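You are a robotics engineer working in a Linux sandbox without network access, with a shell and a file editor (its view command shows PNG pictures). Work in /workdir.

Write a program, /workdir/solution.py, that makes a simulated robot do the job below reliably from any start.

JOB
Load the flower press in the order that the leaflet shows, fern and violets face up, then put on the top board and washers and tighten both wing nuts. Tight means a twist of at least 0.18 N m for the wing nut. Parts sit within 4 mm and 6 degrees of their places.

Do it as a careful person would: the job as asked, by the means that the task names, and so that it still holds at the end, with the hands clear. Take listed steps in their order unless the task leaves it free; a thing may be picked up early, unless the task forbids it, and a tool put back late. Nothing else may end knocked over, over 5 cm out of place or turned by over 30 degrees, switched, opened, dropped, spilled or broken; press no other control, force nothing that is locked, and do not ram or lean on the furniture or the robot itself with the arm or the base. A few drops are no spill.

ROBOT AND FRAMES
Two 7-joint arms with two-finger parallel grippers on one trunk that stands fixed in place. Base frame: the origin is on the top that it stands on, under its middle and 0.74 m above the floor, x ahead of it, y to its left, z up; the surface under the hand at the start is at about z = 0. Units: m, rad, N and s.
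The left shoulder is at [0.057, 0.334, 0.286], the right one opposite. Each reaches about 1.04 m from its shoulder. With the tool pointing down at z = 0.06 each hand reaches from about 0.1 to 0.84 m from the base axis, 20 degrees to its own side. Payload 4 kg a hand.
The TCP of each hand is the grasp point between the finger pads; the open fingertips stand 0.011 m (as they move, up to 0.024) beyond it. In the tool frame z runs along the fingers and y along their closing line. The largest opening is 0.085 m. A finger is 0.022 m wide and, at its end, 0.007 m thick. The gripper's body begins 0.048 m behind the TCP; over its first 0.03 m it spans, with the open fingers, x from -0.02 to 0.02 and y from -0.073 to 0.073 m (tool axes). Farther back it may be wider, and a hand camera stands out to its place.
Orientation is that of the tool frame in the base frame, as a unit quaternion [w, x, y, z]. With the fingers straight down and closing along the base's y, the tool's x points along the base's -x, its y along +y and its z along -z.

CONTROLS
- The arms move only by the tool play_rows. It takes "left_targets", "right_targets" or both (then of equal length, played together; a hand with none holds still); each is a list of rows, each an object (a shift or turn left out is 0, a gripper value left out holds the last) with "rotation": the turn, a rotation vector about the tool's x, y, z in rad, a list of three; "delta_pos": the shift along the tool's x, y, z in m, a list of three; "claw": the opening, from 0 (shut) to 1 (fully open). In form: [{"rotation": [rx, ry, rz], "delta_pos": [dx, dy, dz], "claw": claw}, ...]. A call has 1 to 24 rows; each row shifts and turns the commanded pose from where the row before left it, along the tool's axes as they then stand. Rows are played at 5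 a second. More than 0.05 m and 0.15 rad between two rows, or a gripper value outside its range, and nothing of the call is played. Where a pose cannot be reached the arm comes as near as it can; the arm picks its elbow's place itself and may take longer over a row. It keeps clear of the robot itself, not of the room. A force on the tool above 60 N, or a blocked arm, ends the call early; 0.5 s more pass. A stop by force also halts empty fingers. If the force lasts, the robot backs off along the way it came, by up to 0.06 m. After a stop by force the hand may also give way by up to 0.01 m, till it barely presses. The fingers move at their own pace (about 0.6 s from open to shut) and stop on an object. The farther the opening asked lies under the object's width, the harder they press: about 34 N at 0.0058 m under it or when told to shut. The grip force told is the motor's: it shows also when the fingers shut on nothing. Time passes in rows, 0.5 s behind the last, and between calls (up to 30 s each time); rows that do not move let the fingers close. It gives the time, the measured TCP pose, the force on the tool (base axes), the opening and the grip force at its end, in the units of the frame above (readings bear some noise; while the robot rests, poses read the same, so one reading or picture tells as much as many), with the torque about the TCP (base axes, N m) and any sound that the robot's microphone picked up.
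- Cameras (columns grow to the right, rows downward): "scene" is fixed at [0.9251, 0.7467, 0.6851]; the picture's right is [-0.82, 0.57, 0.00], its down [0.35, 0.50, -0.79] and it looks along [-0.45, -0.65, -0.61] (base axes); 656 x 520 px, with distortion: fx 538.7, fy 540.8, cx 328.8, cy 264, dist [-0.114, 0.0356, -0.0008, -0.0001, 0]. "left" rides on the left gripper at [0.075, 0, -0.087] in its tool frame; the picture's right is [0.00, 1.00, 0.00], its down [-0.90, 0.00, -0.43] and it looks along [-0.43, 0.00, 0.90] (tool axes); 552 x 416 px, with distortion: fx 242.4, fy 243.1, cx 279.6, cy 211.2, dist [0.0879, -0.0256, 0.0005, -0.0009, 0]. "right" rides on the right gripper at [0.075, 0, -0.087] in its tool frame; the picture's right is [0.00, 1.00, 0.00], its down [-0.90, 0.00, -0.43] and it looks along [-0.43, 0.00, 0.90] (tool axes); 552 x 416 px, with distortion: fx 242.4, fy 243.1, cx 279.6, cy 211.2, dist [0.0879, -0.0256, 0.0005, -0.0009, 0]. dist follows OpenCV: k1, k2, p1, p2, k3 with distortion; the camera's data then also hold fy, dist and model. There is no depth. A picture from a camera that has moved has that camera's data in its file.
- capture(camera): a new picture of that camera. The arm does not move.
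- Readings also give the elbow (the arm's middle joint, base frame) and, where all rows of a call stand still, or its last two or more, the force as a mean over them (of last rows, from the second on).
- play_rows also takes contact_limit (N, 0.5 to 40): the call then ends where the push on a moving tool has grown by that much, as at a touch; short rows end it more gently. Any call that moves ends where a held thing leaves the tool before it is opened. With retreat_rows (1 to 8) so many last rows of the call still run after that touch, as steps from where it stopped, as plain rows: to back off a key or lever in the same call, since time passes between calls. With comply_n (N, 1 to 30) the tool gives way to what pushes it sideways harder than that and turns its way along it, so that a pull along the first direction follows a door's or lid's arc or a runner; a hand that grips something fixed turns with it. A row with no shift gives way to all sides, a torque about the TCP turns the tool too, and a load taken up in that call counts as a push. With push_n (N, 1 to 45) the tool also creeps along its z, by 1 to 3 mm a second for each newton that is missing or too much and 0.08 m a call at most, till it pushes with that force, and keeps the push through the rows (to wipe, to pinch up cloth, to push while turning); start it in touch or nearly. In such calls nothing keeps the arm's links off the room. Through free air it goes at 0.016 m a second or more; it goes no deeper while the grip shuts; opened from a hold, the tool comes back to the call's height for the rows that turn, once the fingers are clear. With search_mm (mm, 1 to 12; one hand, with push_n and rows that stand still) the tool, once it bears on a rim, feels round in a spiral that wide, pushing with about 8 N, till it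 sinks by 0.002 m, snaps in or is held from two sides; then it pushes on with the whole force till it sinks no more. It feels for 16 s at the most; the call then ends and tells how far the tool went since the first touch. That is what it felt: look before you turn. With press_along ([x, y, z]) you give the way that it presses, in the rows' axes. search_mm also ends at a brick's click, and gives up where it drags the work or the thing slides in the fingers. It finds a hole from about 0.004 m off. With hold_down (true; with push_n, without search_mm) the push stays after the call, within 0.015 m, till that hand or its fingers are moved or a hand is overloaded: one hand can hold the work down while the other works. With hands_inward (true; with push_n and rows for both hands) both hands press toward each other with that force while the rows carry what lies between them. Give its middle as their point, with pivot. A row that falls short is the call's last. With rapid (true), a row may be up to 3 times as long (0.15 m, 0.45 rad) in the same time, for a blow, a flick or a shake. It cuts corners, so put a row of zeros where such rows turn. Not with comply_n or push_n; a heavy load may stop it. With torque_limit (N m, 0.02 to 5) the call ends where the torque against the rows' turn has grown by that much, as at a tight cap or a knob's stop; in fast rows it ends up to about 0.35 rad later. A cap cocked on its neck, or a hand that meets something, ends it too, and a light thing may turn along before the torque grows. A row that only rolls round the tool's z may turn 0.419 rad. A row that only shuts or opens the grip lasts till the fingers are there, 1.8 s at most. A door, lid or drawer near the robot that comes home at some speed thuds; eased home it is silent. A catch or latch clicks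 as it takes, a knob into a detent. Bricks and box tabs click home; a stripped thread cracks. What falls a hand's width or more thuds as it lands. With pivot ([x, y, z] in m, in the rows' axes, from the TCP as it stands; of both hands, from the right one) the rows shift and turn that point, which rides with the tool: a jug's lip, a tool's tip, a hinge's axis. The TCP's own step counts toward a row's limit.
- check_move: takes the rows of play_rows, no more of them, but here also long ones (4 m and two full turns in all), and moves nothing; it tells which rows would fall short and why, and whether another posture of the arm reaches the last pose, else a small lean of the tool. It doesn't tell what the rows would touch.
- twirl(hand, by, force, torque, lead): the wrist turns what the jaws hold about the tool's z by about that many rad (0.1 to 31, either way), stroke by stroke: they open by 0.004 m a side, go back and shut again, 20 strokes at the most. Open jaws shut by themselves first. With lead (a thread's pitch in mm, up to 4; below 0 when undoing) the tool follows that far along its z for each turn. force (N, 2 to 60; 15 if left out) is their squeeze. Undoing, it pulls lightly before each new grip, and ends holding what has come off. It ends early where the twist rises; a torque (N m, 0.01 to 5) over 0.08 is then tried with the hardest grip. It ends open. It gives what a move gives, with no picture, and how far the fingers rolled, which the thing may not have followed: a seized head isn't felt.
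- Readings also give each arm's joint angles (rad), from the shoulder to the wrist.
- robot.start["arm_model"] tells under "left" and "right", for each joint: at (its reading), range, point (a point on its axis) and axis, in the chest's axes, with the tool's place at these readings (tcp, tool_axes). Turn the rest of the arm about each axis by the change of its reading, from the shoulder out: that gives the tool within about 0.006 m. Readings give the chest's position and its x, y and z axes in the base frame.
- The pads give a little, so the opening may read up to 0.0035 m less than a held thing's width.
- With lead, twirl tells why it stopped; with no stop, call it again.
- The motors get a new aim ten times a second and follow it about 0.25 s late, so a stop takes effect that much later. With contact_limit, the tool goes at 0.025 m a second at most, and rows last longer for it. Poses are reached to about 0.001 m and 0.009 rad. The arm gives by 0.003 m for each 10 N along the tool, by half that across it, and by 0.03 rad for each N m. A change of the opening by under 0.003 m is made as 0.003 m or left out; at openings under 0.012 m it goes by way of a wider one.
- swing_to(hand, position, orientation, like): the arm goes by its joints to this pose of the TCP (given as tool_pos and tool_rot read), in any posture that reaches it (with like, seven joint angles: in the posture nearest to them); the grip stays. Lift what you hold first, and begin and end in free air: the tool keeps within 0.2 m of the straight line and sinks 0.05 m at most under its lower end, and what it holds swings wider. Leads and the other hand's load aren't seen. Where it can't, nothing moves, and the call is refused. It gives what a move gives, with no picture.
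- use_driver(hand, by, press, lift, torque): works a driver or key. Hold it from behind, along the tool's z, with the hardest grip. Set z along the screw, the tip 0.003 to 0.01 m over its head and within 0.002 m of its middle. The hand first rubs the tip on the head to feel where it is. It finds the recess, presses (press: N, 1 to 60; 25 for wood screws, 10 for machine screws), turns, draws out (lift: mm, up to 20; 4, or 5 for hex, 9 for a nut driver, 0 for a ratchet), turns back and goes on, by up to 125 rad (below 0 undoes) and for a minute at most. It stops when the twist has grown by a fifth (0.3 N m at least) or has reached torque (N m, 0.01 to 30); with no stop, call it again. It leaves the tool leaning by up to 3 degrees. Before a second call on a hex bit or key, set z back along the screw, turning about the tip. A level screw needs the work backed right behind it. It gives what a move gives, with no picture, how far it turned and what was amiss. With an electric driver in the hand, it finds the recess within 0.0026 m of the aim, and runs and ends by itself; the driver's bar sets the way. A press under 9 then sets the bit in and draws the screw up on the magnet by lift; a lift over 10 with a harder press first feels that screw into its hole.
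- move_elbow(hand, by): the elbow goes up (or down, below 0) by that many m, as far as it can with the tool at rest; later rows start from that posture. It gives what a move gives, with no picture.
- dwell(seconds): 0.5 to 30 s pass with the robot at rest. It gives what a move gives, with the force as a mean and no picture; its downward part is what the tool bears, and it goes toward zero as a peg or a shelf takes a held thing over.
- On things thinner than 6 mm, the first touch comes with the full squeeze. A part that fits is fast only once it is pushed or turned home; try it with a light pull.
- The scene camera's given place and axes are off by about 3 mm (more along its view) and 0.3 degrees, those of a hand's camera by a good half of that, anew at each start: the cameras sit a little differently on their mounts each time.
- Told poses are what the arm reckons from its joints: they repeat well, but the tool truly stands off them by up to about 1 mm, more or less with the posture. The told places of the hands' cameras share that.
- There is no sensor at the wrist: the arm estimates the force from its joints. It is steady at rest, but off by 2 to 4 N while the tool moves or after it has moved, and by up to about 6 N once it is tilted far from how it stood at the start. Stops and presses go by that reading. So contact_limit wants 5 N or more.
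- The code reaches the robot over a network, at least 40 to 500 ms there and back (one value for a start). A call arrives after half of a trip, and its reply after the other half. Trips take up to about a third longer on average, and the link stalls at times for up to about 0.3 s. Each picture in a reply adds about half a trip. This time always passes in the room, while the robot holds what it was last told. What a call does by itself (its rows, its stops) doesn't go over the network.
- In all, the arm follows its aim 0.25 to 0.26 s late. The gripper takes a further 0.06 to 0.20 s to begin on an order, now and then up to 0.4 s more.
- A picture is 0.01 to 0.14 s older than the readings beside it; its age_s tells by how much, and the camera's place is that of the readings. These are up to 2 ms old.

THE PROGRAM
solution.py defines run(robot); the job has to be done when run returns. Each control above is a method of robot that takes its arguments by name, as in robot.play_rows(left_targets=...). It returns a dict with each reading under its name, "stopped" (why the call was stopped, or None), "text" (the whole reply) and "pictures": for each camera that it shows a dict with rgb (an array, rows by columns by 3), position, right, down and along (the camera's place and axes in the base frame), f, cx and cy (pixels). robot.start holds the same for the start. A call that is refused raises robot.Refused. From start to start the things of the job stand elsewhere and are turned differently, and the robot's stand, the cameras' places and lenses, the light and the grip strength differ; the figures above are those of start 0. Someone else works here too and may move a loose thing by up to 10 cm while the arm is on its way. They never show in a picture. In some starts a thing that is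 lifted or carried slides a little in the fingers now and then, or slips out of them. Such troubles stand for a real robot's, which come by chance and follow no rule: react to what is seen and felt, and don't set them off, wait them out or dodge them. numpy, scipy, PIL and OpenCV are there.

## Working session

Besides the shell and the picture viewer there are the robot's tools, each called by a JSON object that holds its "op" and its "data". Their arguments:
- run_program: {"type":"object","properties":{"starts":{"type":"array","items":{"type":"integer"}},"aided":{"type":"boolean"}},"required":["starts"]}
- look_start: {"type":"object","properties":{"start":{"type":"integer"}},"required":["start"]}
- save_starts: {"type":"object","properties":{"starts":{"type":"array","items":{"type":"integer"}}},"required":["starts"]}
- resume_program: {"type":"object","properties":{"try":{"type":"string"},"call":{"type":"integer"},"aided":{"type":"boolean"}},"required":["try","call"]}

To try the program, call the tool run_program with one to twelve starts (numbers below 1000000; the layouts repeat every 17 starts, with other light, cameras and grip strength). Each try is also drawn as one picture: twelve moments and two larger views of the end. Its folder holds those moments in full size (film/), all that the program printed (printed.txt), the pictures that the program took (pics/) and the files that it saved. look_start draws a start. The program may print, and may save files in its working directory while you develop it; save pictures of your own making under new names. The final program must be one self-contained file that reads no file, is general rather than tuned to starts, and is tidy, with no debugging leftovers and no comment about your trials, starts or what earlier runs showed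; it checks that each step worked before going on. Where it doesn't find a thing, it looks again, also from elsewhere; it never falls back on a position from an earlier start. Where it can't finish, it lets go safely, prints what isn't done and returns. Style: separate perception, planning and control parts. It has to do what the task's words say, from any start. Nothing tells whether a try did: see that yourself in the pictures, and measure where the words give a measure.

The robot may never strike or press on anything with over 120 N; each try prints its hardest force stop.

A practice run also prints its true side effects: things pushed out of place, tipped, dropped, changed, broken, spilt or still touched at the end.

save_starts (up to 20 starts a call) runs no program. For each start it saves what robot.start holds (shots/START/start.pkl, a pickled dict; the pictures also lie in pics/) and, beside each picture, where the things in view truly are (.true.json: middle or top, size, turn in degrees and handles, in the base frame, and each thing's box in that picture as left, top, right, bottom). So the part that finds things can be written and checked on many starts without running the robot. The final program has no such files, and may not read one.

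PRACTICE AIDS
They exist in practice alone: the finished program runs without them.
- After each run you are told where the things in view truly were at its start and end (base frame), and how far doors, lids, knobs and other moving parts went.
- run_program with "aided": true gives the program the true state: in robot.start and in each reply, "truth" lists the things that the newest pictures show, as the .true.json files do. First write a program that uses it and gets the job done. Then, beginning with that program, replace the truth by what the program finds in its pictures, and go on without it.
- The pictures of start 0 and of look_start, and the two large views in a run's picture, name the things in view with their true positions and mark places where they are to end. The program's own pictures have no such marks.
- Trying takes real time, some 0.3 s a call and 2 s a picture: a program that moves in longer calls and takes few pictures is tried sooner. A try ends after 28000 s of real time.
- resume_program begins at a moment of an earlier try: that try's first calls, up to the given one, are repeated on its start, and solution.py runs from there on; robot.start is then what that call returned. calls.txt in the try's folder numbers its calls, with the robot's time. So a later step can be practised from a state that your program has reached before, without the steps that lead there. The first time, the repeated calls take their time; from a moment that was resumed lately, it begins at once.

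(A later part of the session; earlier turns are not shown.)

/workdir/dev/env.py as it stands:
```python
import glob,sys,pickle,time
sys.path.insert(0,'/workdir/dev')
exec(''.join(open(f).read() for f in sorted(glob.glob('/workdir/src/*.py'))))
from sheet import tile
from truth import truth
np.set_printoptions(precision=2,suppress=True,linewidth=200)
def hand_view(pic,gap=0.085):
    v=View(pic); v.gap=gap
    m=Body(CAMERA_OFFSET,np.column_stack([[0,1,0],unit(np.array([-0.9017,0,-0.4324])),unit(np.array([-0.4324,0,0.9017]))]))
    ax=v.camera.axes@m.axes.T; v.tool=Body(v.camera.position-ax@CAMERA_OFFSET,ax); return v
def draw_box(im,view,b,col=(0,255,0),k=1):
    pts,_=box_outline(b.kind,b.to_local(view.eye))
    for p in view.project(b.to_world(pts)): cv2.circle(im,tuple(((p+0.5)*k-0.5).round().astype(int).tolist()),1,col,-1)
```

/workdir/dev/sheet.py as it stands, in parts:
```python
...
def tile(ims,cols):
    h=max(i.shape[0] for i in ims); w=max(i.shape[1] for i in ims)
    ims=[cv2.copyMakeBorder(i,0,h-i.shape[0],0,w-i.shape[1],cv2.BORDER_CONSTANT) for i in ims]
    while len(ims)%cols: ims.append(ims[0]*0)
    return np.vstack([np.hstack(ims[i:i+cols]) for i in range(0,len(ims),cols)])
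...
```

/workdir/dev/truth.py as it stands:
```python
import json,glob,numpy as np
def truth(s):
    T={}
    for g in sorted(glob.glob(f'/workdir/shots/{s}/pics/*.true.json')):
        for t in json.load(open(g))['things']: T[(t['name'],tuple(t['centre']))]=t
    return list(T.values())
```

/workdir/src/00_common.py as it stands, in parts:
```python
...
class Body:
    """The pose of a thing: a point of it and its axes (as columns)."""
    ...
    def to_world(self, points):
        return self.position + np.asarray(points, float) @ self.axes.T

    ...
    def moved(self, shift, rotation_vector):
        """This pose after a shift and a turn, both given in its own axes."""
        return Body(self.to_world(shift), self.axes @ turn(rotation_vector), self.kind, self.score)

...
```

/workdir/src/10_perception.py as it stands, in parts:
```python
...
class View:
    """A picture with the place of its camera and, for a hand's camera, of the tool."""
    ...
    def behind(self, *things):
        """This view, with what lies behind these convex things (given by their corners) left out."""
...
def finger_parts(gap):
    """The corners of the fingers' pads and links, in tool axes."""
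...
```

```bash
cd /workdir; cut -c1-230 runs/011_start0/trace.txt | head -40; echo ....; cut -c1-230 runs/011_start0/trace.txt | grep -n "" | tail -75 | head -58
```

```text
  11.8 survey  -> (vent card,fern blotter,cover blotter,vent card,violet blotter,cover blotter,vent card,top board) (<leaflet [257.5 -23.1   0. ] y91.5 t60.0 s0.88>,<press base [443.9  77.2  20. ] y89.8 t0.0 s0.83>,<rack [ 456.9 -
  18.3 begin  -> Opt(left [443.9  89.7 113.4][89.8 14.3  0. ] c-5) 
  24.4 calibrate left -> None [ 0.2  0.8  3.8 -0.9 -0.4 -0.1]
  33.3 begin  -> Opt(right [449.7  67.8 113.4][269.8  14.3   0. ] c-5) 
  38.8 calibrate right -> None [-0.5 -0.7  0.8 -0.6 -0.5 -0. ]
  44.5 begin  -> Opt(right [ 327.6 -147.1  115.5][-87.9   0.   -0. ] c8) 
  44.5 measure_layer right <vent card [ 328.1 -162.1   17. ] y92.1 t0.0 s0.94> -> <vent card [ 339.  -154.7   16.8] y92.4 t0.0 s1.00> 
  46.9 settle right [ 339.  -154.7   52.3][-87.6   0.   -0. ] -> None err [-0.1  0.1 -0. ][0.2 0.2 0.2]
  48.5 lower right [ 339.  -154.7   30.3][-87.6   0.   -0. ] -> 0.0003 err [0.3 0.5 0.3][ 0.2 -0.1 -0.1] F[-0.3, -0.3, 1.9]
  51.1 close_on right Grasp([ 339.  -154.7   30.3][-87.6   0.   -0. ] feel=False c0) -> None gap 0.05 F 33.5 J [ 0.4  0.6 -0.1  2.2  0.3  0.3  0.8]
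  52.3 lift  -> None <vent card [-0.4  0.  13.7] y0.2 t179.7 s1.00>
  54.2 begin  -> Opt(right [336.3  79.9 180. ][-89.7   0.    0. ] c0) 
  54.2 watch_held right -> (V6,0.0020) <vent card [-1.5  0.6 13.1] y-0.0 t180.0 s0.81> p0.4
  54.2 measure_press V6 -> True <press base [452.   81.5  20. ] y90.0 t0.0 s0.90>
  55.9 watch_held right -> (V7,0.0024) <vent card [-2.   0.3 11.3] y-0.1 t180.0 s0.94> p0.1
  57.6 settle right [451.6  83.5  83.3][-90.2   0.1  -0.3] -> None err [-0.2  0.3 -0.5][-0.2 -0.2  0.1]
  57.6     play_rows stopped in row 4 (right hand): the force on the tool changed by as much as was asked; the commanded pose now lies on the row's line, as far along as the tool got 
  59.1 lower right [451.6  83.5  39.4][-90.2   0.1  -0.3] -> 0.0399 err [ 0.8  0.1 39.9][-0.2 -0.2  0.1] F[0.3, -0.7, 2.0]
  59.1 watch_held right -> (V8,0.0025) <vent card [-1.8  0.7 13. ] y0.0 t180.0 s1.00> p0.6
  60.1 watch_held right -> (V9,0.0011) <vent card [-2.   0.5 12.2] y-0.1 t180.0 s0.81> p0.4
  61.1 settle right [451.3  84.7  84.2][-90.1   0.4  -0.4] -> None err [-0.3  0.1 -0. ][0.1 0.3 0. ]
  61.1     play_rows stopped in row 5 (right hand): the force on the tool changed by as much as was asked; the commanded pose now lies on the row's line, as far along as the tool got 
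  62.6 lower right [451.3  84.7  40.3][-90.1   0.4  -0.4] -> 0.0387 err [-0.1  0.5 38.7][-0.2 -0.1 -0. ] F[-1.2, -1.0, 2.0]
  62.6 watch_held right -> (V10,0.0015) <vent card [-1.8  0.7 12.9] y0.0 t180.0 s0.94> p0.9
  63.6 watch_held right -> (V11,0.0006) <vent card [-1.9  0.7 12.8] y0.0 t180.0 s0.69> p1.2
  64.5 settle right [451.2  81.8  84.8][-90.1   1.2  -0.4] -> None err [-0.4 -0.1  0.1][ 0.2  0.4 -0.2]
  68.1 lower right [451.2  81.8  40.9][-90.1   1.2  -0.4] -> 0.0007 err [-0.1 -0.3  0.7][ 0.2  0.3 -0.3] F[-0.2, -1.3, 2.5]
  68.1 watch_held right -> (V12,0.0020) <vent card [-2.   0.6 13.4] y0.1 t180.0 s1.00> p0.3
  71.8 is_stacked V13 vent card -> True 
  71.8 load_layer vent card -> None ======
  79.6 begin  -> Opt(left [432.9 334.2 115.5][-82.7   0.   -0. ] c0) 
  79.6 measure_layer left <fern blotter [432.9 334.2  16. ] y97.3 t0.0 s1.00> -> <fern blotter [437.9 335.6  16.3] y97.2 t0.0 s1.00> 
  82.4 settle left [437.9 335.6  52.8][-82.8   0.   -0. ] -> None err [ 0.2 -0.2 -0.5][-0.1 -0.1 -0.1]
  84.0 lower left [437.9 335.6  30.8][-82.8   0.   -0. ] -> -0.0006 err [-0.4 -0.1 -0.6][-0.1  0.1 -0.1] F[-1.5, 0.3, 0.3]
  86.7 close_on left Grasp([437.9 335.6  30.8][-82.8   0.   -0. ] feel=False c0) -> None gap 0.05 F 33.5 J [ 0.4  0.7  0.5  2.1 -0.7  0.5 -1. ]
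  88.4 lift  -> None <fern blotter [-0.2  0.  14.5] y-0.0 t179.7 s1.00>
  91.3 begin  -> Opt(left [567.   81.4 180. ][-90.   0.   0.] c0) 
  91.3 watch_held left -> (V15,0.0008) <fern blotter [-0.  -0.5 14.7] y0.1 t179.5 s0.89> p0.2
  91.3 measure_press V15 -> True <press base [449.9  81.2  20. ] y89.9 t0.0 s0.89>
  93.6 watch_held left -> (V16,0.0014) <fern blotter [ 0.2 -0.3 14. ] y0.1 t179.2 s0.94> p0.6
....
149: 272.8 begin  -> Opt(right [335.9  81.  180. ][89.8  0.   0. ] c0) 
150: 272.8 watch_held right -> (V53,0.0020) <top board [-27.4   0.7   5.7] y179.8 t180.0 s0.91> p0.4
151: 272.8 measure_press V53 -> True <press base [453.4  80.6  20. ] y89.9 t0.0 s1.00>
152: 274.8 watch_held right -> (V54,0.0011) <top board [-27.    0.8   5.6] y179.7 t180.0 s0.92> p-0.0
153: 277.4 settle right [453.9  53.6  86.6][89.6 -0.   0.3] -> None err [-0.4  0.4  0.5][-0.3 -0.  -0. ]
154: 277.4     play_rows stopped in row 4 (right hand): the force on the tool changed by as much as was asked; the commanded pose now lies on the row's line, as far along as the tool got 
155: 278.8 lower right [453.9  53.6  54.9][89.6 -0.   0.3] -> 0.0272 err [-0.2  0.5 27.2][ 0.3 -0.  -0. ] F[-0.4, 0.5, 2.0]
156: 278.8 watch_held right -> (V55,0.0004) <top board [-26.6   0.8   5.7] y179.7 t180.0 s0.92> p-0.1
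157: 279.8 watch_held right -> (V56,0.0004) <top board [-27.    0.8   5.6] y179.7 t180.0 s0.92> p-0.1
158: 280.9 settle right [453.9  52.2  86.6][89.6 -0.1  0.3] -> None err [-0.2  0.2  0. ][-0.2  0.1 -0.1]
159: 280.9     play_rows stopped in row 4 (right hand): the force on the tool changed by as much as was asked; the commanded pose now lies on the row's line, as far along as the tool got 
160: 282.3 lower right [453.9  52.2  54.9][89.6 -0.1  0.3] -> 0.0269 err [ 0.   0.4 26.9][-0.2  0.1 -0.1] F[0.8, 0.3, 1.5]
161: 282.3 watch_held right -> (V57,0.0003) <top board [-27.3   0.7   5.6] y179.7 t180.0 s0.93> p-0.0
162: 283.3 watch_held right -> (V58,0.0002) <top board [-27.1   0.7   5.6] y179.7 t180.0 s0.91> p-0.1
163: 285.0 settle right [453.9  54.7  86.5][89.6 -0.   0.2] -> None err [-0.2 -0.2  1.1][ 0.3  0.  -0.1]
164: 285.0     play_rows stopped in row 5 (right hand): the force on the tool changed by as much as was asked; the commanded pose now lies on the row's line, as far along as the tool got 
165: 286.5 lower right [453.9  54.7  54.8][89.6 -0.   0.2] -> 0.0272 err [-0.1 -0.8 27.2][ 0.3  0.  -0.1] F[0.2, 1.1, 1.5]
166: 286.5 watch_held right -> (V59,0.0003) <top board [-26.9   0.7   5.6] y179.7 t180.0 s0.92> p-0.1
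167: 287.4 watch_held right -> (V60,0.0003) <top board [-26.6   0.8   5.6] y179.7 t180.0 s0.92> p-0.1
168: 288.4 settle right [452.8  54.   86.6][89.6 -0.1  0.2] -> None err [-0.1  0.  -0.7][-0.1 -0.3  0.3]
169: 288.4     play_rows stopped in row 4 (right hand): the force on the tool changed by as much as was asked; the commanded pose now lies on the row's line, as far along as the tool got 
170: 289.9 lower right [452.8  54.   54.9][89.6 -0.1  0.2] -> 0.0269 err [ 0.7 -0.2 26.9][-0.2 -0.2  0.2] F[0.9, -0.4, 1.9]
171: 289.9 watch_held right -> (V61,0.0003) <top board [-26.7   0.8   5.6] y179.7 t180.0 s0.92> p-0.2
172: 290.8 watch_held right -> (V62,0.0001) <top board [-26.8   0.8   5.6] y179.7 t180.0 s0.92> p-0.2
173: 293.5 settle right [455.   53.8  86.5][89.6 -0.2  0.1] -> None err [-0.4  0.1  1.1][ 0.1 -0.2  0.1]
174: 293.5     play_rows stopped in row 4 (right hand): the force on the tool changed by as much as was asked; the commanded pose now lies on the row's line, as far along as the tool got 
175: 295.0 lower right [455.   53.8  54.8][89.6 -0.2  0.1] -> 0.0270 err [ 0.1  0.2 27. ][ 0.1 -0.1  0.1] F[0.0, 0.3, 1.9]
176: 295.0 watch_held right -> (V63,0.0003) <top board [-26.7   0.7   5.7] y179.8 t180.0 s0.92> p-0.3
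177: 295.9 watch_held right -> (V64,0.0003) <top board [-26.4   0.7   5.7] y179.8 t180.0 s0.85> p-0.4
178: 296.9 settle right [453.8  51.6  86.5][89.6 -0.4  0.1] -> None err [ 0.3 -0.3 -0.3][ 0.1 -0.   0.2]
179: 296.9     play_rows stopped in row 4 (right hand): the force on the tool changed by as much as was asked; the commanded pose now lies on the row's line, as far along as the tool got 
180: 298.4 lower right [453.8  51.6  54.8][89.6 -0.4  0.1] -> 0.0270 err [ 0.2 -0.2 27. ][0.1 0.1 0.1] F[0.1, 1.2, 3.1]
181: 298.4 watch_held right -> (V65,0.0004) <top board [-26.8   0.7   5.7] y179.8 t180.0 s0.92> p-0.3
182: 299.3 watch_held right -> (V66,0.0004) <top board [-26.4   0.7   5.7] y179.8 t180.0 s0.85> p-0.3
183: 300.3 settle right [453.8  56.6  86.5][89.6 -0.3  0.1] -> None err [-0.  -0.2 -0.7][0.1 0.  0.1]
184: 300.3     play_rows stopped in row 4 (right hand): the force on the tool changed by as much as was asked; the commanded pose now lies on the row's line, as far along as the tool got 
185: 301.8 lower right [453.8  56.6  54.8][89.6 -0.3  0.1] -> 0.0271 err [ 0.5 -0.1 27.1][ 0.1 -0.1  0.1] F[1.0, 0.7, 1.5]
186: 301.8 watch_held right -> (V67,0.0013) <top board [-25.1   0.7   5.7] y179.8 t180.0 s0.93> p-0.4
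187: 302.7 !! load_layer top board Trouble the top board does not go over the studs
188:Traceback (most recent call last):
189:  File "solution.py", line 1889, in persist
190:    return step(*arguments)
191:  File "solution.py", line 1935, in g
192:    try: r=f(*a,**k)
193:           ~^^^^^^^^
194:  File "solution.py", line 1845, in load_layer
195:    self.hands.place_layer(arm)
196:    ~~~~~~~~~~~~~~~~~~~~~~^^^^^
197:  File "solution.py", line 1723, in place_layer
198:    self.thread_on(arm, lambda turned, height: layout.on_press(kind, height + LAYER_SIZE[kind][2], turned),
199:    ~~~~~~~~~~~~~~^^^^^^^^^^^^^^^^^^^^^^^^^^^^^^^^^^^^^^^^^^^^^^^^^^^^^^^^^^^^^^^^^^^^^^^^^^^^^^^^^^^^^^^^^
200:                   layout.stack_top + drop + 0.001)
201:                   ^^^^^^^^^^^^^^^^^^^^^^^^^^^^^^^^
202:  File "solution.py", line 1714, in thread_on
203:    raise Trouble(f"the {kind} does not go over the studs")
204:<run_path>.Trouble: the top board does not go over the studs
205:
206:During handling of the above exception, another exception occurred:
```

```bash
cd /workdir; cut -c1-230 runs/011_start8/trace.txt | tail -48 | head -30
```

```text
 102.6 watch_held left -> (V13,0.0001) <fern blotter [-1.1  0.4 13.9] y0.1 t178.8 s1.00> p0.1
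 106.9 search_press  -> None 
 106.9 measure_press V13 -> False <press base [430. -20.  20.] y110.0 t0.0 s0.00>
 112.0 begin  -> Opt(left [538.   19.5 180. ][110.1   0.    0. ] c0) 
 112.0 watch_held left -> (V15,0.0001) <fern blotter [-1.1  0.4 13.9] y0.1 t179.1 s1.00> p0.0
 117.3 search_press  -> None 
 117.3 measure_press V15 -> False <press base [430. -20.  20.] y110.0 t0.0 s0.00>
 121.6 begin  -> Opt(left [538.   19.5 180. ][110.1   0.    0. ] c0) 
 121.6 watch_held left -> (V17,0.0003) <fern blotter [-1.1  0.4 13.8] y0.1 t178.8 s1.00> p0.1
 125.9 search_press  -> None 
 125.9 measure_press V17 -> False <press base [430. -20.  20.] y110.0 t0.0 s0.00>
 125.9 !! load_layer fern blotter Trouble the press does not stay in its place
Traceback (most recent call last):
  File "solution.py", line 1889, in persist
    return step(*arguments)
  File "solution.py", line 1935, in g
    try: r=f(*a,**k)
           ~^^^^^^^^
  File "solution.py", line 1845, in load_layer
    self.hands.place_layer(arm)
    ~~~~~~~~~~~~~~~~~~~~~~^^^^^
  File "solution.py", line 1723, in place_layer
    self.thread_on(arm, lambda turned, height: layout.on_press(kind, height + LAYER_SIZE[kind][2], turned),
    ~~~~~~~~~~~~~~^^^^^^^^^^^^^^^^^^^^^^^^^^^^^^^^^^^^^^^^^^^^^^^^^^^^^^^^^^^^^^^^^^^^^^^^^^^^^^^^^^^^^^^^^
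  File "solution.py", line 1699, in thread_on
    raise Trouble("the press does not stay in its place")
<run_path>.Trouble: the press does not stay in its place
```

```bash
cd /workdir; cat dev/sheet.py | head -40; cat >> dev/env.py <<'EOF'
_L={}
def load(run):
    if run not in _L: _L[run]=pickle.load(open(f'/workdir/runs/{run}/log.pkl','rb'))
    return _L[run]
def lv(run,i):
    e=load(run)[i]; cam=e[0]; v=View(e[1]['pictures'][cam])
    if cam=='scene': v.info={}; v.truth=e[1].get('truth'); return v
    d=e[3]; v.tool=Body(*d['tool']); v.camera=v.camera.moved(d['mount'][:3],d['mount'][3:])
    v=v.behind(*(v.tool.to_world(p) for p in finger_parts(d['gap']))); v.info=d; v.rd=e[2]; v.truth=e[1].get('truth'); v.cam=cam
    v.held=Body(*d['held']) if d['held'] else None
    v.press=Body(*d['press'],'press base') if d['press'] else None
    return v
def up(v,k=2): return cv2.resize(np.clip(v.rgb,0,255).astype(np.uint8),None,fx=k,fy=k,interpolation=cv2.INTER_CUBIC)
def save(im,name='dev/a.png'): cv2.imwrite('/workdir/'+name,im[...,::-1])
def F(x): return f"<{x.kind} {np.round(x.position*1000,1)} y{np.degrees(x.yaw):.1f} t{np.degrees(x.tilt):.1f} s{x.score:.2f}>" if x is not None else 'None'
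def tr(v,name): return [t for t in (v.truth or []) if t['name']==name]
EOF
cat > /tmp/a.py <<'EOF'
import sys; sys.path.insert(0,'/workdir/dev')
from env import *
ims=[]
for run,i in [('011_start0',53),('011_start0',6),('011_start8',13),('011_start0',54)]:
    v=lv(run,i); im=up(v,1.5); print(tr(v,'press base'), F(v.press))
    draw_box(im,v,v.press,k=1.5); ims.append(im)
save(np.vstack([np.hstack(ims[:2]),np.hstack(ims[2:])]))
EOF
python3 /tmp/a.py
```

```text
import sys,pickle,numpy as np,cv2
def tile(ims,cols):
    h=max(i.shape[0] for i in ims); w=max(i.shape[1] for i in ims)
    ims=[cv2.copyMakeBorder(i,0,h-i.shape[0],0,w-i.shape[1],cv2.BORDER_CONSTANT) for i in ims]
    while len(ims)%cols: ims.append(ims[0]*0)
    return np.vstack([np.hstack(ims[i:i+cols]) for i in range(0,len(ims),cols)])
def proj(p,X):
    R=np.array([p['right'],p['down'],p['along']]); K=np.array([[p['f'],0,p['cx']],[0,p['fy'],p['cy']],[0,0,1]])
    Y=(np.atleast_2d(X)-p['position'])@R.T
    return cv2.projectPoints(Y.astype(float),np.zeros(3),np.zeros(3),K,np.array(p['dist'],float))[0][:,0]
def crop(p,X,r,scale):
    u=proj(p,X)[0]
    im=cv2.getRectSubPix(p['rgb'],(2*r,2*r),tuple(map(float,u)))
    return cv2.resize(im,None,fx=scale,fy=scale,interpolation=cv2.INTER_CUBIC)[:,:,::-1]
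def rect(p,o,u,v,w,h,res):
    U,V=np.meshgrid(np.arange(-w/2,w/2,res),np.arange(h/2,-h/2,-res))
    X=np.array(o)+U[...,None]*np.array(u)+V[...,None]*np.array(v)
    m=proj(p,X.reshape(-1,3)).reshape(*U.shape,2).astype(np.float32)
    return cv2.remap(p['rgb'],m[...,0],m[...,1],cv2.INTER_CUBIC)[:,:,::-1].copy()
def grid(im,res,step,col=(255,255,0)):
    h,w=im.shape[:2]; o=im.copy()
    for k in range(-100,100):
        x=int(round(w/2+k*step/res)); y=int(round(h/2+k*step/res))
        c=(0,0,255) if k==0 else col
        cv2.line(o,(x,0),(x,h),c,1); cv2.line(o,(0,y),(w,y),c,1)
    return cv2.addWeighted(im,0.7,o,0.3,0)
def ray(p,uv):
    K=np.array([[p['f'],0,p['cx']],[0,p['fy'],p['cy']],[0,0,1]])
    n=cv2.undistortPoints(np.array(uv,float).reshape(-1,1,2),K,np.array(p['dist'],float))[:,0]
    d=np.c_[n,np.ones(len(n))]@np.array([p['right'],p['down'],p['along']])
    return d/np.linalg.norm(d,axis=1,keepdims=True)
def onz(p,uv,z):
    d=ray(p,uv); return p['position']+d*((z-p['position'][2])/d[:,2:3])
[{'name': 'press base', 'centre': [0.451, 0.08, 0.032], 'size': [0.196, 0.076, 0.063], 'yaw': 90.0, 'tilt': 0, 'foot_top_z': [0.0, 0.063]}] <press base [450.9  80.6  20. ] y89.9 t0.0 s0.00>
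[{'name': 'press base', 'centre': [0.45, 0.08, 0.032], 'size': [0.196, 0.076, 0.063], 'yaw': 90.0, 'tilt': 0, 'foot_top_z': [0.0, 0.063]}] <press base [451.3  80.4  20. ] y90.1 t0.0 s0.00>
[{'name': 'press base', 'centre': [0.427, -0.018, 0.032], 'size': [0.196, 0.076, 0.063], 'yaw': 110.0, 'tilt': 0, 'foot_top_z': [0.0, 0.063]}] <press base [430. -20.  20.] y110.0 t0.0 s0.00>
[{'name': 'press base', 'centre': [0.451, 0.08, 0.032], 'size': [0.196, 0.076, 0.063], 'yaw': 90.0, 'tilt': 0, 'foot_top_z': [0.0, 0.063]}] <press base [453.4  80.6  20. ] y89.9 t0.0 s0.00>
```

View /workdir/dev/a.png

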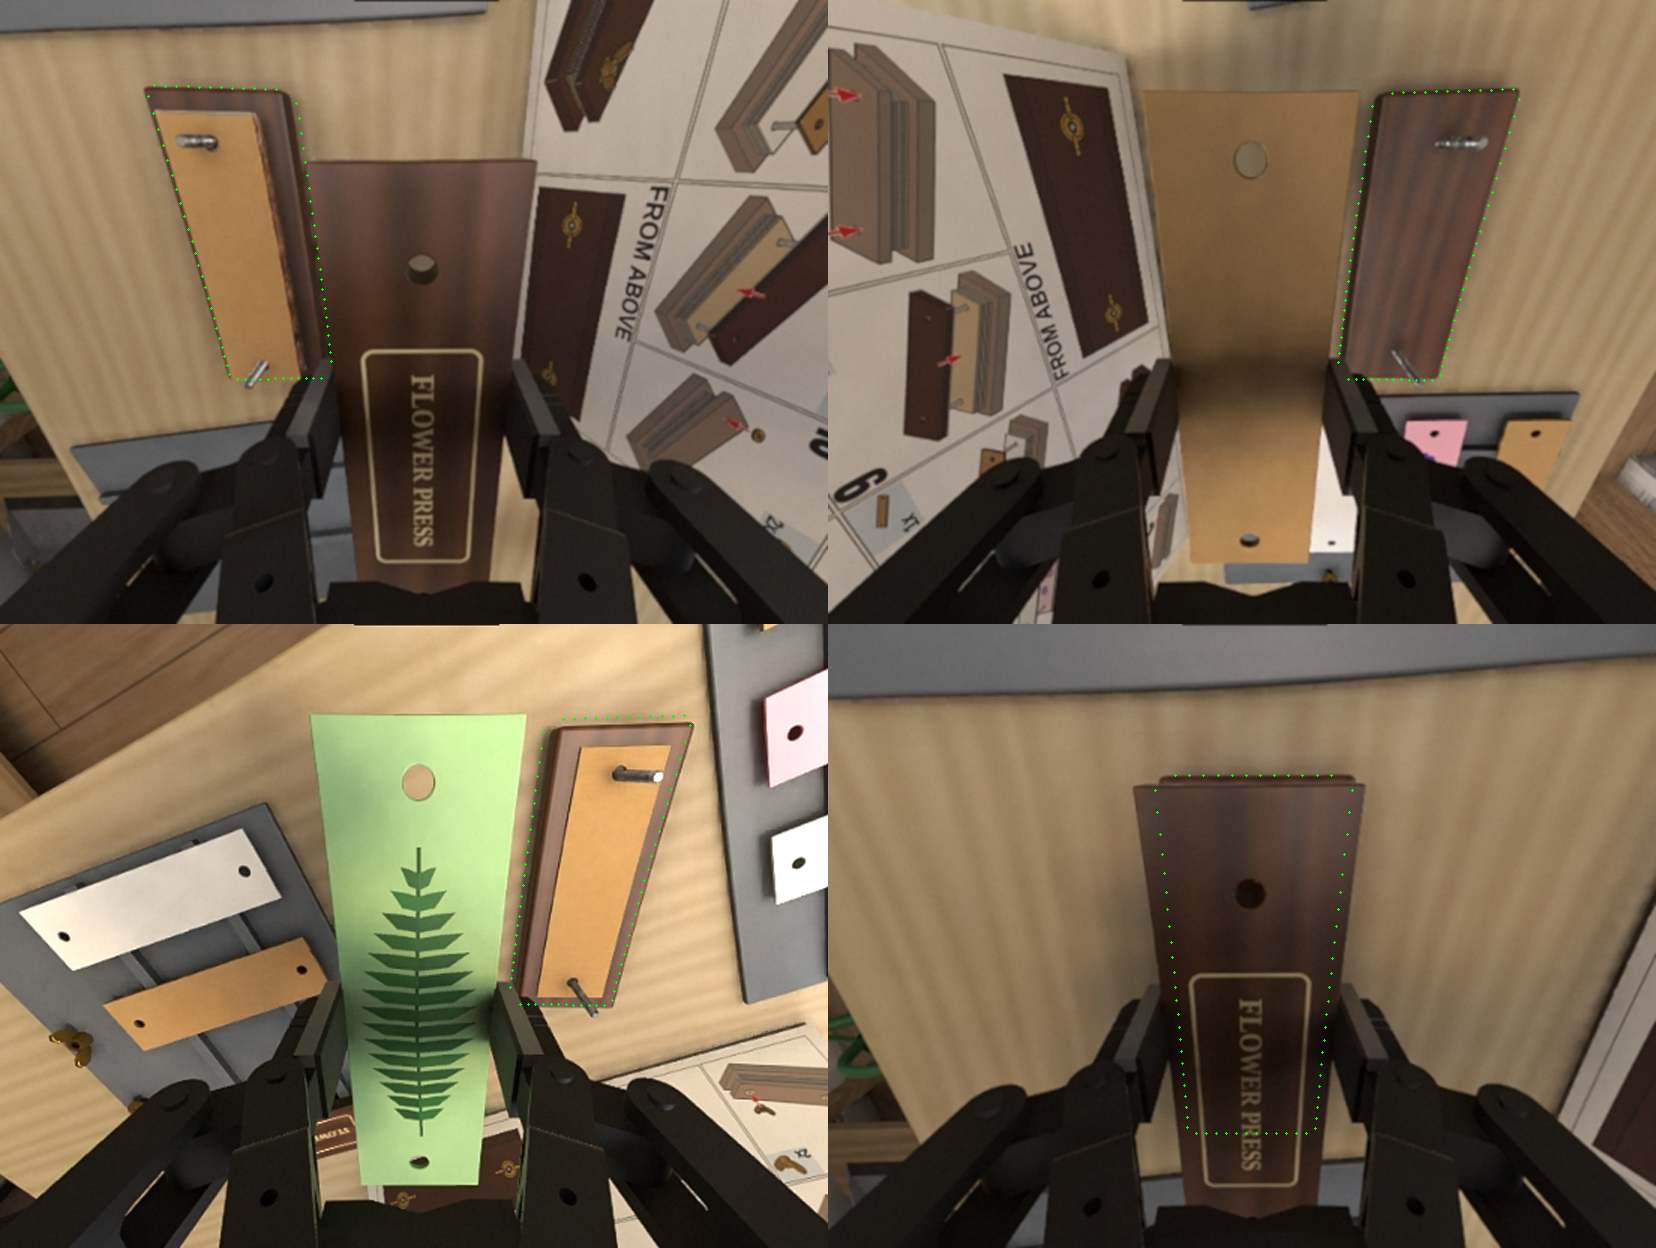

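```bash
cd /workdir; for s in 0 3 5 8; do echo == $s; grep -E "measure_press|calibrate|=====" runs/011_start$s/trace.txt | cut -c1-130; done; grep -n "top board" runs/011_start3/trace.txt | head -16 | cut -c1-200
```

```text
== 0
  24.4 calibrate left -> None [ 0.2  0.8  3.8 -0.9 -0.4 -0.1]
  38.8 calibrate right -> None [-0.5 -0.7  0.8 -0.6 -0.5 -0. ]
  54.2 measure_press V6 -> True <press base [452.   81.5  20. ] y90.0 t0.0 s0.90>
  71.8 load_layer vent card -> None ======
  91.3 measure_press V15 -> True <press base [449.9  81.2  20. ] y89.9 t0.0 s0.89>
 102.6 load_layer fern blotter -> None ======
 116.7 measure_press V20 -> True <press base [450.1  80.7  20. ] y89.9 t0.0 s0.91>
 127.2 load_layer cover blotter -> None ======
 141.5 measure_press V25 -> True <press base [449.7  80.9  20. ] y89.9 t0.0 s0.91>
 151.9 load_layer vent card -> None ======
 165.9 measure_press V30 -> True <press base [450.  81.  20.] y89.8 t0.0 s0.80>
 177.0 load_layer violet blotter -> None ======
 188.5 measure_press V35 -> True <press base [452.   80.8  20. ] y89.9 t0.0 s1.00>
 216.9 load_layer cover blotter -> None ======
 237.5 measure_press V48 -> True <press base [450.9  80.6  20. ] y89.9 t0.0 s0.94>
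 249.3 load_layer vent card -> None ======
 272.8 measure_press V53 -> True <press base [453.4  80.6  20. ] y89.9 t0.0 s1.00>
== 3
  24.8 calibrate left -> None [-0.5  0.4 -0.7 -0.7 -0.5 -0. ]
  41.1 calibrate right -> None [ 0.6  0.  -1.4  0.   0.4  0. ]
  64.7 measure_press V6 -> True <press base [451.5 -20.5  20. ] y90.0 t0.0 s0.93>
  91.2 load_layer vent card -> None ======
 107.0 measure_press V17 -> True <press base [451.9 -20.1  20. ] y89.9 t0.0 s0.95>
 116.9 load_layer fern blotter -> None ======
 130.7 measure_press V22 -> True <press base [451.  -19.8  20. ] y89.6 t0.0 s0.89>
 141.2 load_layer cover blotter -> None ======
 156.0 measure_press V27 -> True <press base [450.8 -19.8  20. ] y89.6 t0.0 s0.91>
 167.9 load_layer vent card -> None ======
 190.4 measure_press V32 -> True <press base [451.8 -19.8  20. ] y89.4 t0.0 s0.95>
 201.1 load_layer violet blotter -> None ======
 214.7 measure_press V37 -> True <press base [452.3 -19.9  20. ] y89.6 t0.0 s0.95>
 224.5 load_layer cover blotter -> None ======
 240.8 measure_press V42 -> True <press base [452.5 -20.2  20. ] y89.5 t0.0 s0.96>
 256.6 load_layer vent card -> None ======
 306.1 measure_press V65 -> True <press base [455.2 -20.3  20. ] y89.4 t0.0 s1.00>
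== 5
  26.7 calibrate left -> None [-0.8 -0.6  1.   0.1 -0.   0.1]
  50.1 calibrate right -> None [-0.4  0.1 -5.1 -0.5 -0.3 -0. ]
  76.3 measure_press V6 -> True <press base [419.2  -7.1  20. ] y112.0 t0.0 s0.91>
 104.5 load_layer vent card -> None ======
 122.7 measure_press V15 -> True <press base [419.7  -7.   20. ] y112.0 t0.0 s0.95>
 134.6 load_layer fern blotter -> None ======
 151.2 measure_press V20 -> True <press base [420.1  -7.6  20. ] y112.2 t0.0 s0.91>
 177.4 load_layer cover blotter -> None ======
 196.4 measure_press V29 -> True <press base [420.5  -7.3  20. ] y112.2 t0.0 s0.90>
 224.8 load_layer vent card -> None ======
 241.6 measure_press V38 -> True <press base [421.2  -7.3  20. ] y112.3 t0.0 s1.00>
== 8
  24.0 calibrate left -> None [ 0.7 -0.5  0.2  0.4  0.6  0.1]
  40.3 calibrate right -> None [ 1.3  0.9 -8.  -0.6  0.8  0. ]
  60.2 measure_press V6 -> True <press base [426.1 -18.1  20. ] y109.8 t0.0 s0.95>
  72.7 load_layer vent card -> None ======
  98.3 measure_press V11 -> False <press base [430. -20.  20.] y110.0 t0.0 s0.00>
 106.9 measure_press V13 -> False <press base [430. -20.  20.] y110.0 t0.0 s0.00>
 117.3 measure_press V15 -> False <press base [430. -20.  20.] y110.0 t0.0 s0.00>
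 125.9 measure_press V17 -> False <press base [430. -20.  20.] y110.0 t0.0 s0.00>
1:  11.9 survey  -> (vent card,fern blotter,cover blotter,vent card,violet blotter,cover blotter,vent card,top board) (<leaflet [267.9 -11.9   0. ] y92.3 t60.0 s0.89>,<press base [453.1 -13.   20. ] y
134: 261.9 measure_layer right <top board [353.3 235.9  26. ] y96.2 t0.0 s1.00> -> <top board [352.2 235.9  28.1] y96.3 t0.3 s0.82> 
137: 267.0 measure_layer right <top board [352.2 235.9  28.1] y96.3 t0.3 s0.82> -> <top board [352.3 236.2  28.4] y96.3 t0.4 s0.82> 
140: 270.8 measure_layer right <top board [352.3 236.2  28.4] y96.3 t0.4 s0.82> -> <top board [352.2 236.1  28.2] y96.2 t0.7 s0.84> 
143: 276.0 measure_layer right <top board [352.2 236.1  28.2] y96.2 t0.7 s0.84> -> <top board [352.4 236.2  28. ] y96.2 t0.5 s0.84> 
144: 276.0 !! load_layer top board Trouble the top board cannot be taken as it lies
147: 279.6 measure_layer right <top board [352.4 236.2  28. ] y96.2 t0.5 s0.84> -> <top board [352.3 236.2  28. ] y96.2 t0.3 s0.84> 
150: 283.1 measure_layer right <top board [352.3 236.2  28. ] y96.2 t0.3 s0.84> -> <top board [352.6 236.1  28.1] y96.2 t0.5 s0.82> 
153: 286.9 measure_layer right <top board [352.6 236.1  28.1] y96.2 t0.5 s0.82> -> <top board [352.2 236.1  28.2] y96.2 t0.5 s0.81> 
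156: 290.8 measure_layer right <top board [352.2 236.1  28.2] y96.2 t0.5 s0.81> -> <top board [352.2 236.3  28.1] y96.2 t0.4 s0.84> 
157: 290.8 !! load_layer top board Trouble the top board cannot be taken as it lies
159: 292.6 measure_layer right <top board [352.2 236.3  28.1] y96.2 t0.4 s0.84> -> <top board [352.2 236.2  28.2] y96.1 t0.4 s0.87> 
163: 303.2 lift  -> None <top board [-11.7   0.    3.7] y180.0 t179.9 s0.87>
165: 306.1 watch_held right -> (V65,0.0019) <top board [-12.3   0.9   4.4] y-179.9 t179.1 s0.86> p0.2
167: 308.9 watch_held right -> (V66,0.0009) <top board [-12.4   0.9   4.3] y180.0 t179.1 s0.92> p-0.2
171: 311.8 watch_held right -> (V67,0.0001) <top board [-12.4   0.9   4.2] y-180.0 t180.0 s0.91> p-0.2
```

```bash
cd /workdir; cat > /tmp/a.py <<'EOF'
import sys; sys.path.insert(0,'/workdir/dev')
from env import *
for run in ('005_start0','006_start0','008_start0','009_start0'):
    L=load(run); print(run,[(i,e[0],e[1]) for i,e in enumerate(L)][-24:])
EOF
python3 /tmp/a.py
```

```text
005_start0 [(0, 'gap', 'right'), (1, 'gap', 'right'), (2, 'gap', 'right'), (3, 'gap', 'right'), (4, 'gap', 'right'), (5, 'gap', 'right'), (6, 'pre', 'right'), (7, 'grip', 'right'), (8, 'lift', 'right'), (9, 'over', 'right'), (10, 'down', 'right'), (11, 'after', 'right'), (12, 'pre', 'left'), (13, 'grip', 'left'), (14, 'lift', 'left'), (15, 'over', 'left'), (16, 'down', 'left'), (17, 'after', 'left'), (18, 'pre', 'right'), (19, 'grip', 'right'), (20, 'lift', 'right'), (21, 'over', 'right'), (22, 'down', 'right'), (23, 'after', 'right')]
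006_start0 [(3, 'lift', 'right'), (4, 'over', 'right'), (5, 'after', 'right'), (6, 'lift', 'left'), (7, 'over', 'left'), (8, 'after', 'left'), (9, 'lift', 'left'), (10, 'over', 'left'), (11, 'after', 'left'), (12, 'lift', 'left'), (13, 'over', 'left'), (14, 'after', 'left'), (15, 'pre', 'right'), (16, 'grip', 'right'), (17, 'lift', 'right'), (18, 'over', 'right'), (19, 'down', 'right'), (20, 'after', 'right'), (21, 'pre', 'left'), (22, 'grip', 'left'), (23, 'lift', 'left'), (24, 'over', 'left'), (25, 'down', 'left'), (26, 'after', 'left')]
008_start0 [(0, 'pre', 'left'), (1, 'grip', 'left'), (2, 'lift', 'left'), (3, 'over', 'left'), (4, 'down', 'left'), (5, 'tw', 'left'), (6, 'tw', 'left'), (7, 'tw', 'left')]
009_start0 [(0, '', 'scene'), (1, '', 'scene'), (2, '', 'right'), (3, '', 'scene'), (4, '', 'left'), (5, '', 'scene'), (6, '', 'left')]
```

```bash
cd /workdir; cat > /tmp/a.py <<'EOF'
import sys; sys.path.insert(0,'/workdir/dev')
from env import *
L=load('006_start0')
ims=[up(View(L[i][2]['pictures'][L[i][1]]),1.4) for i in (14,18,20,24)]
save(tile(ims,2))
EOF
python3 /tmp/a.py
```

```text
(no output)
```

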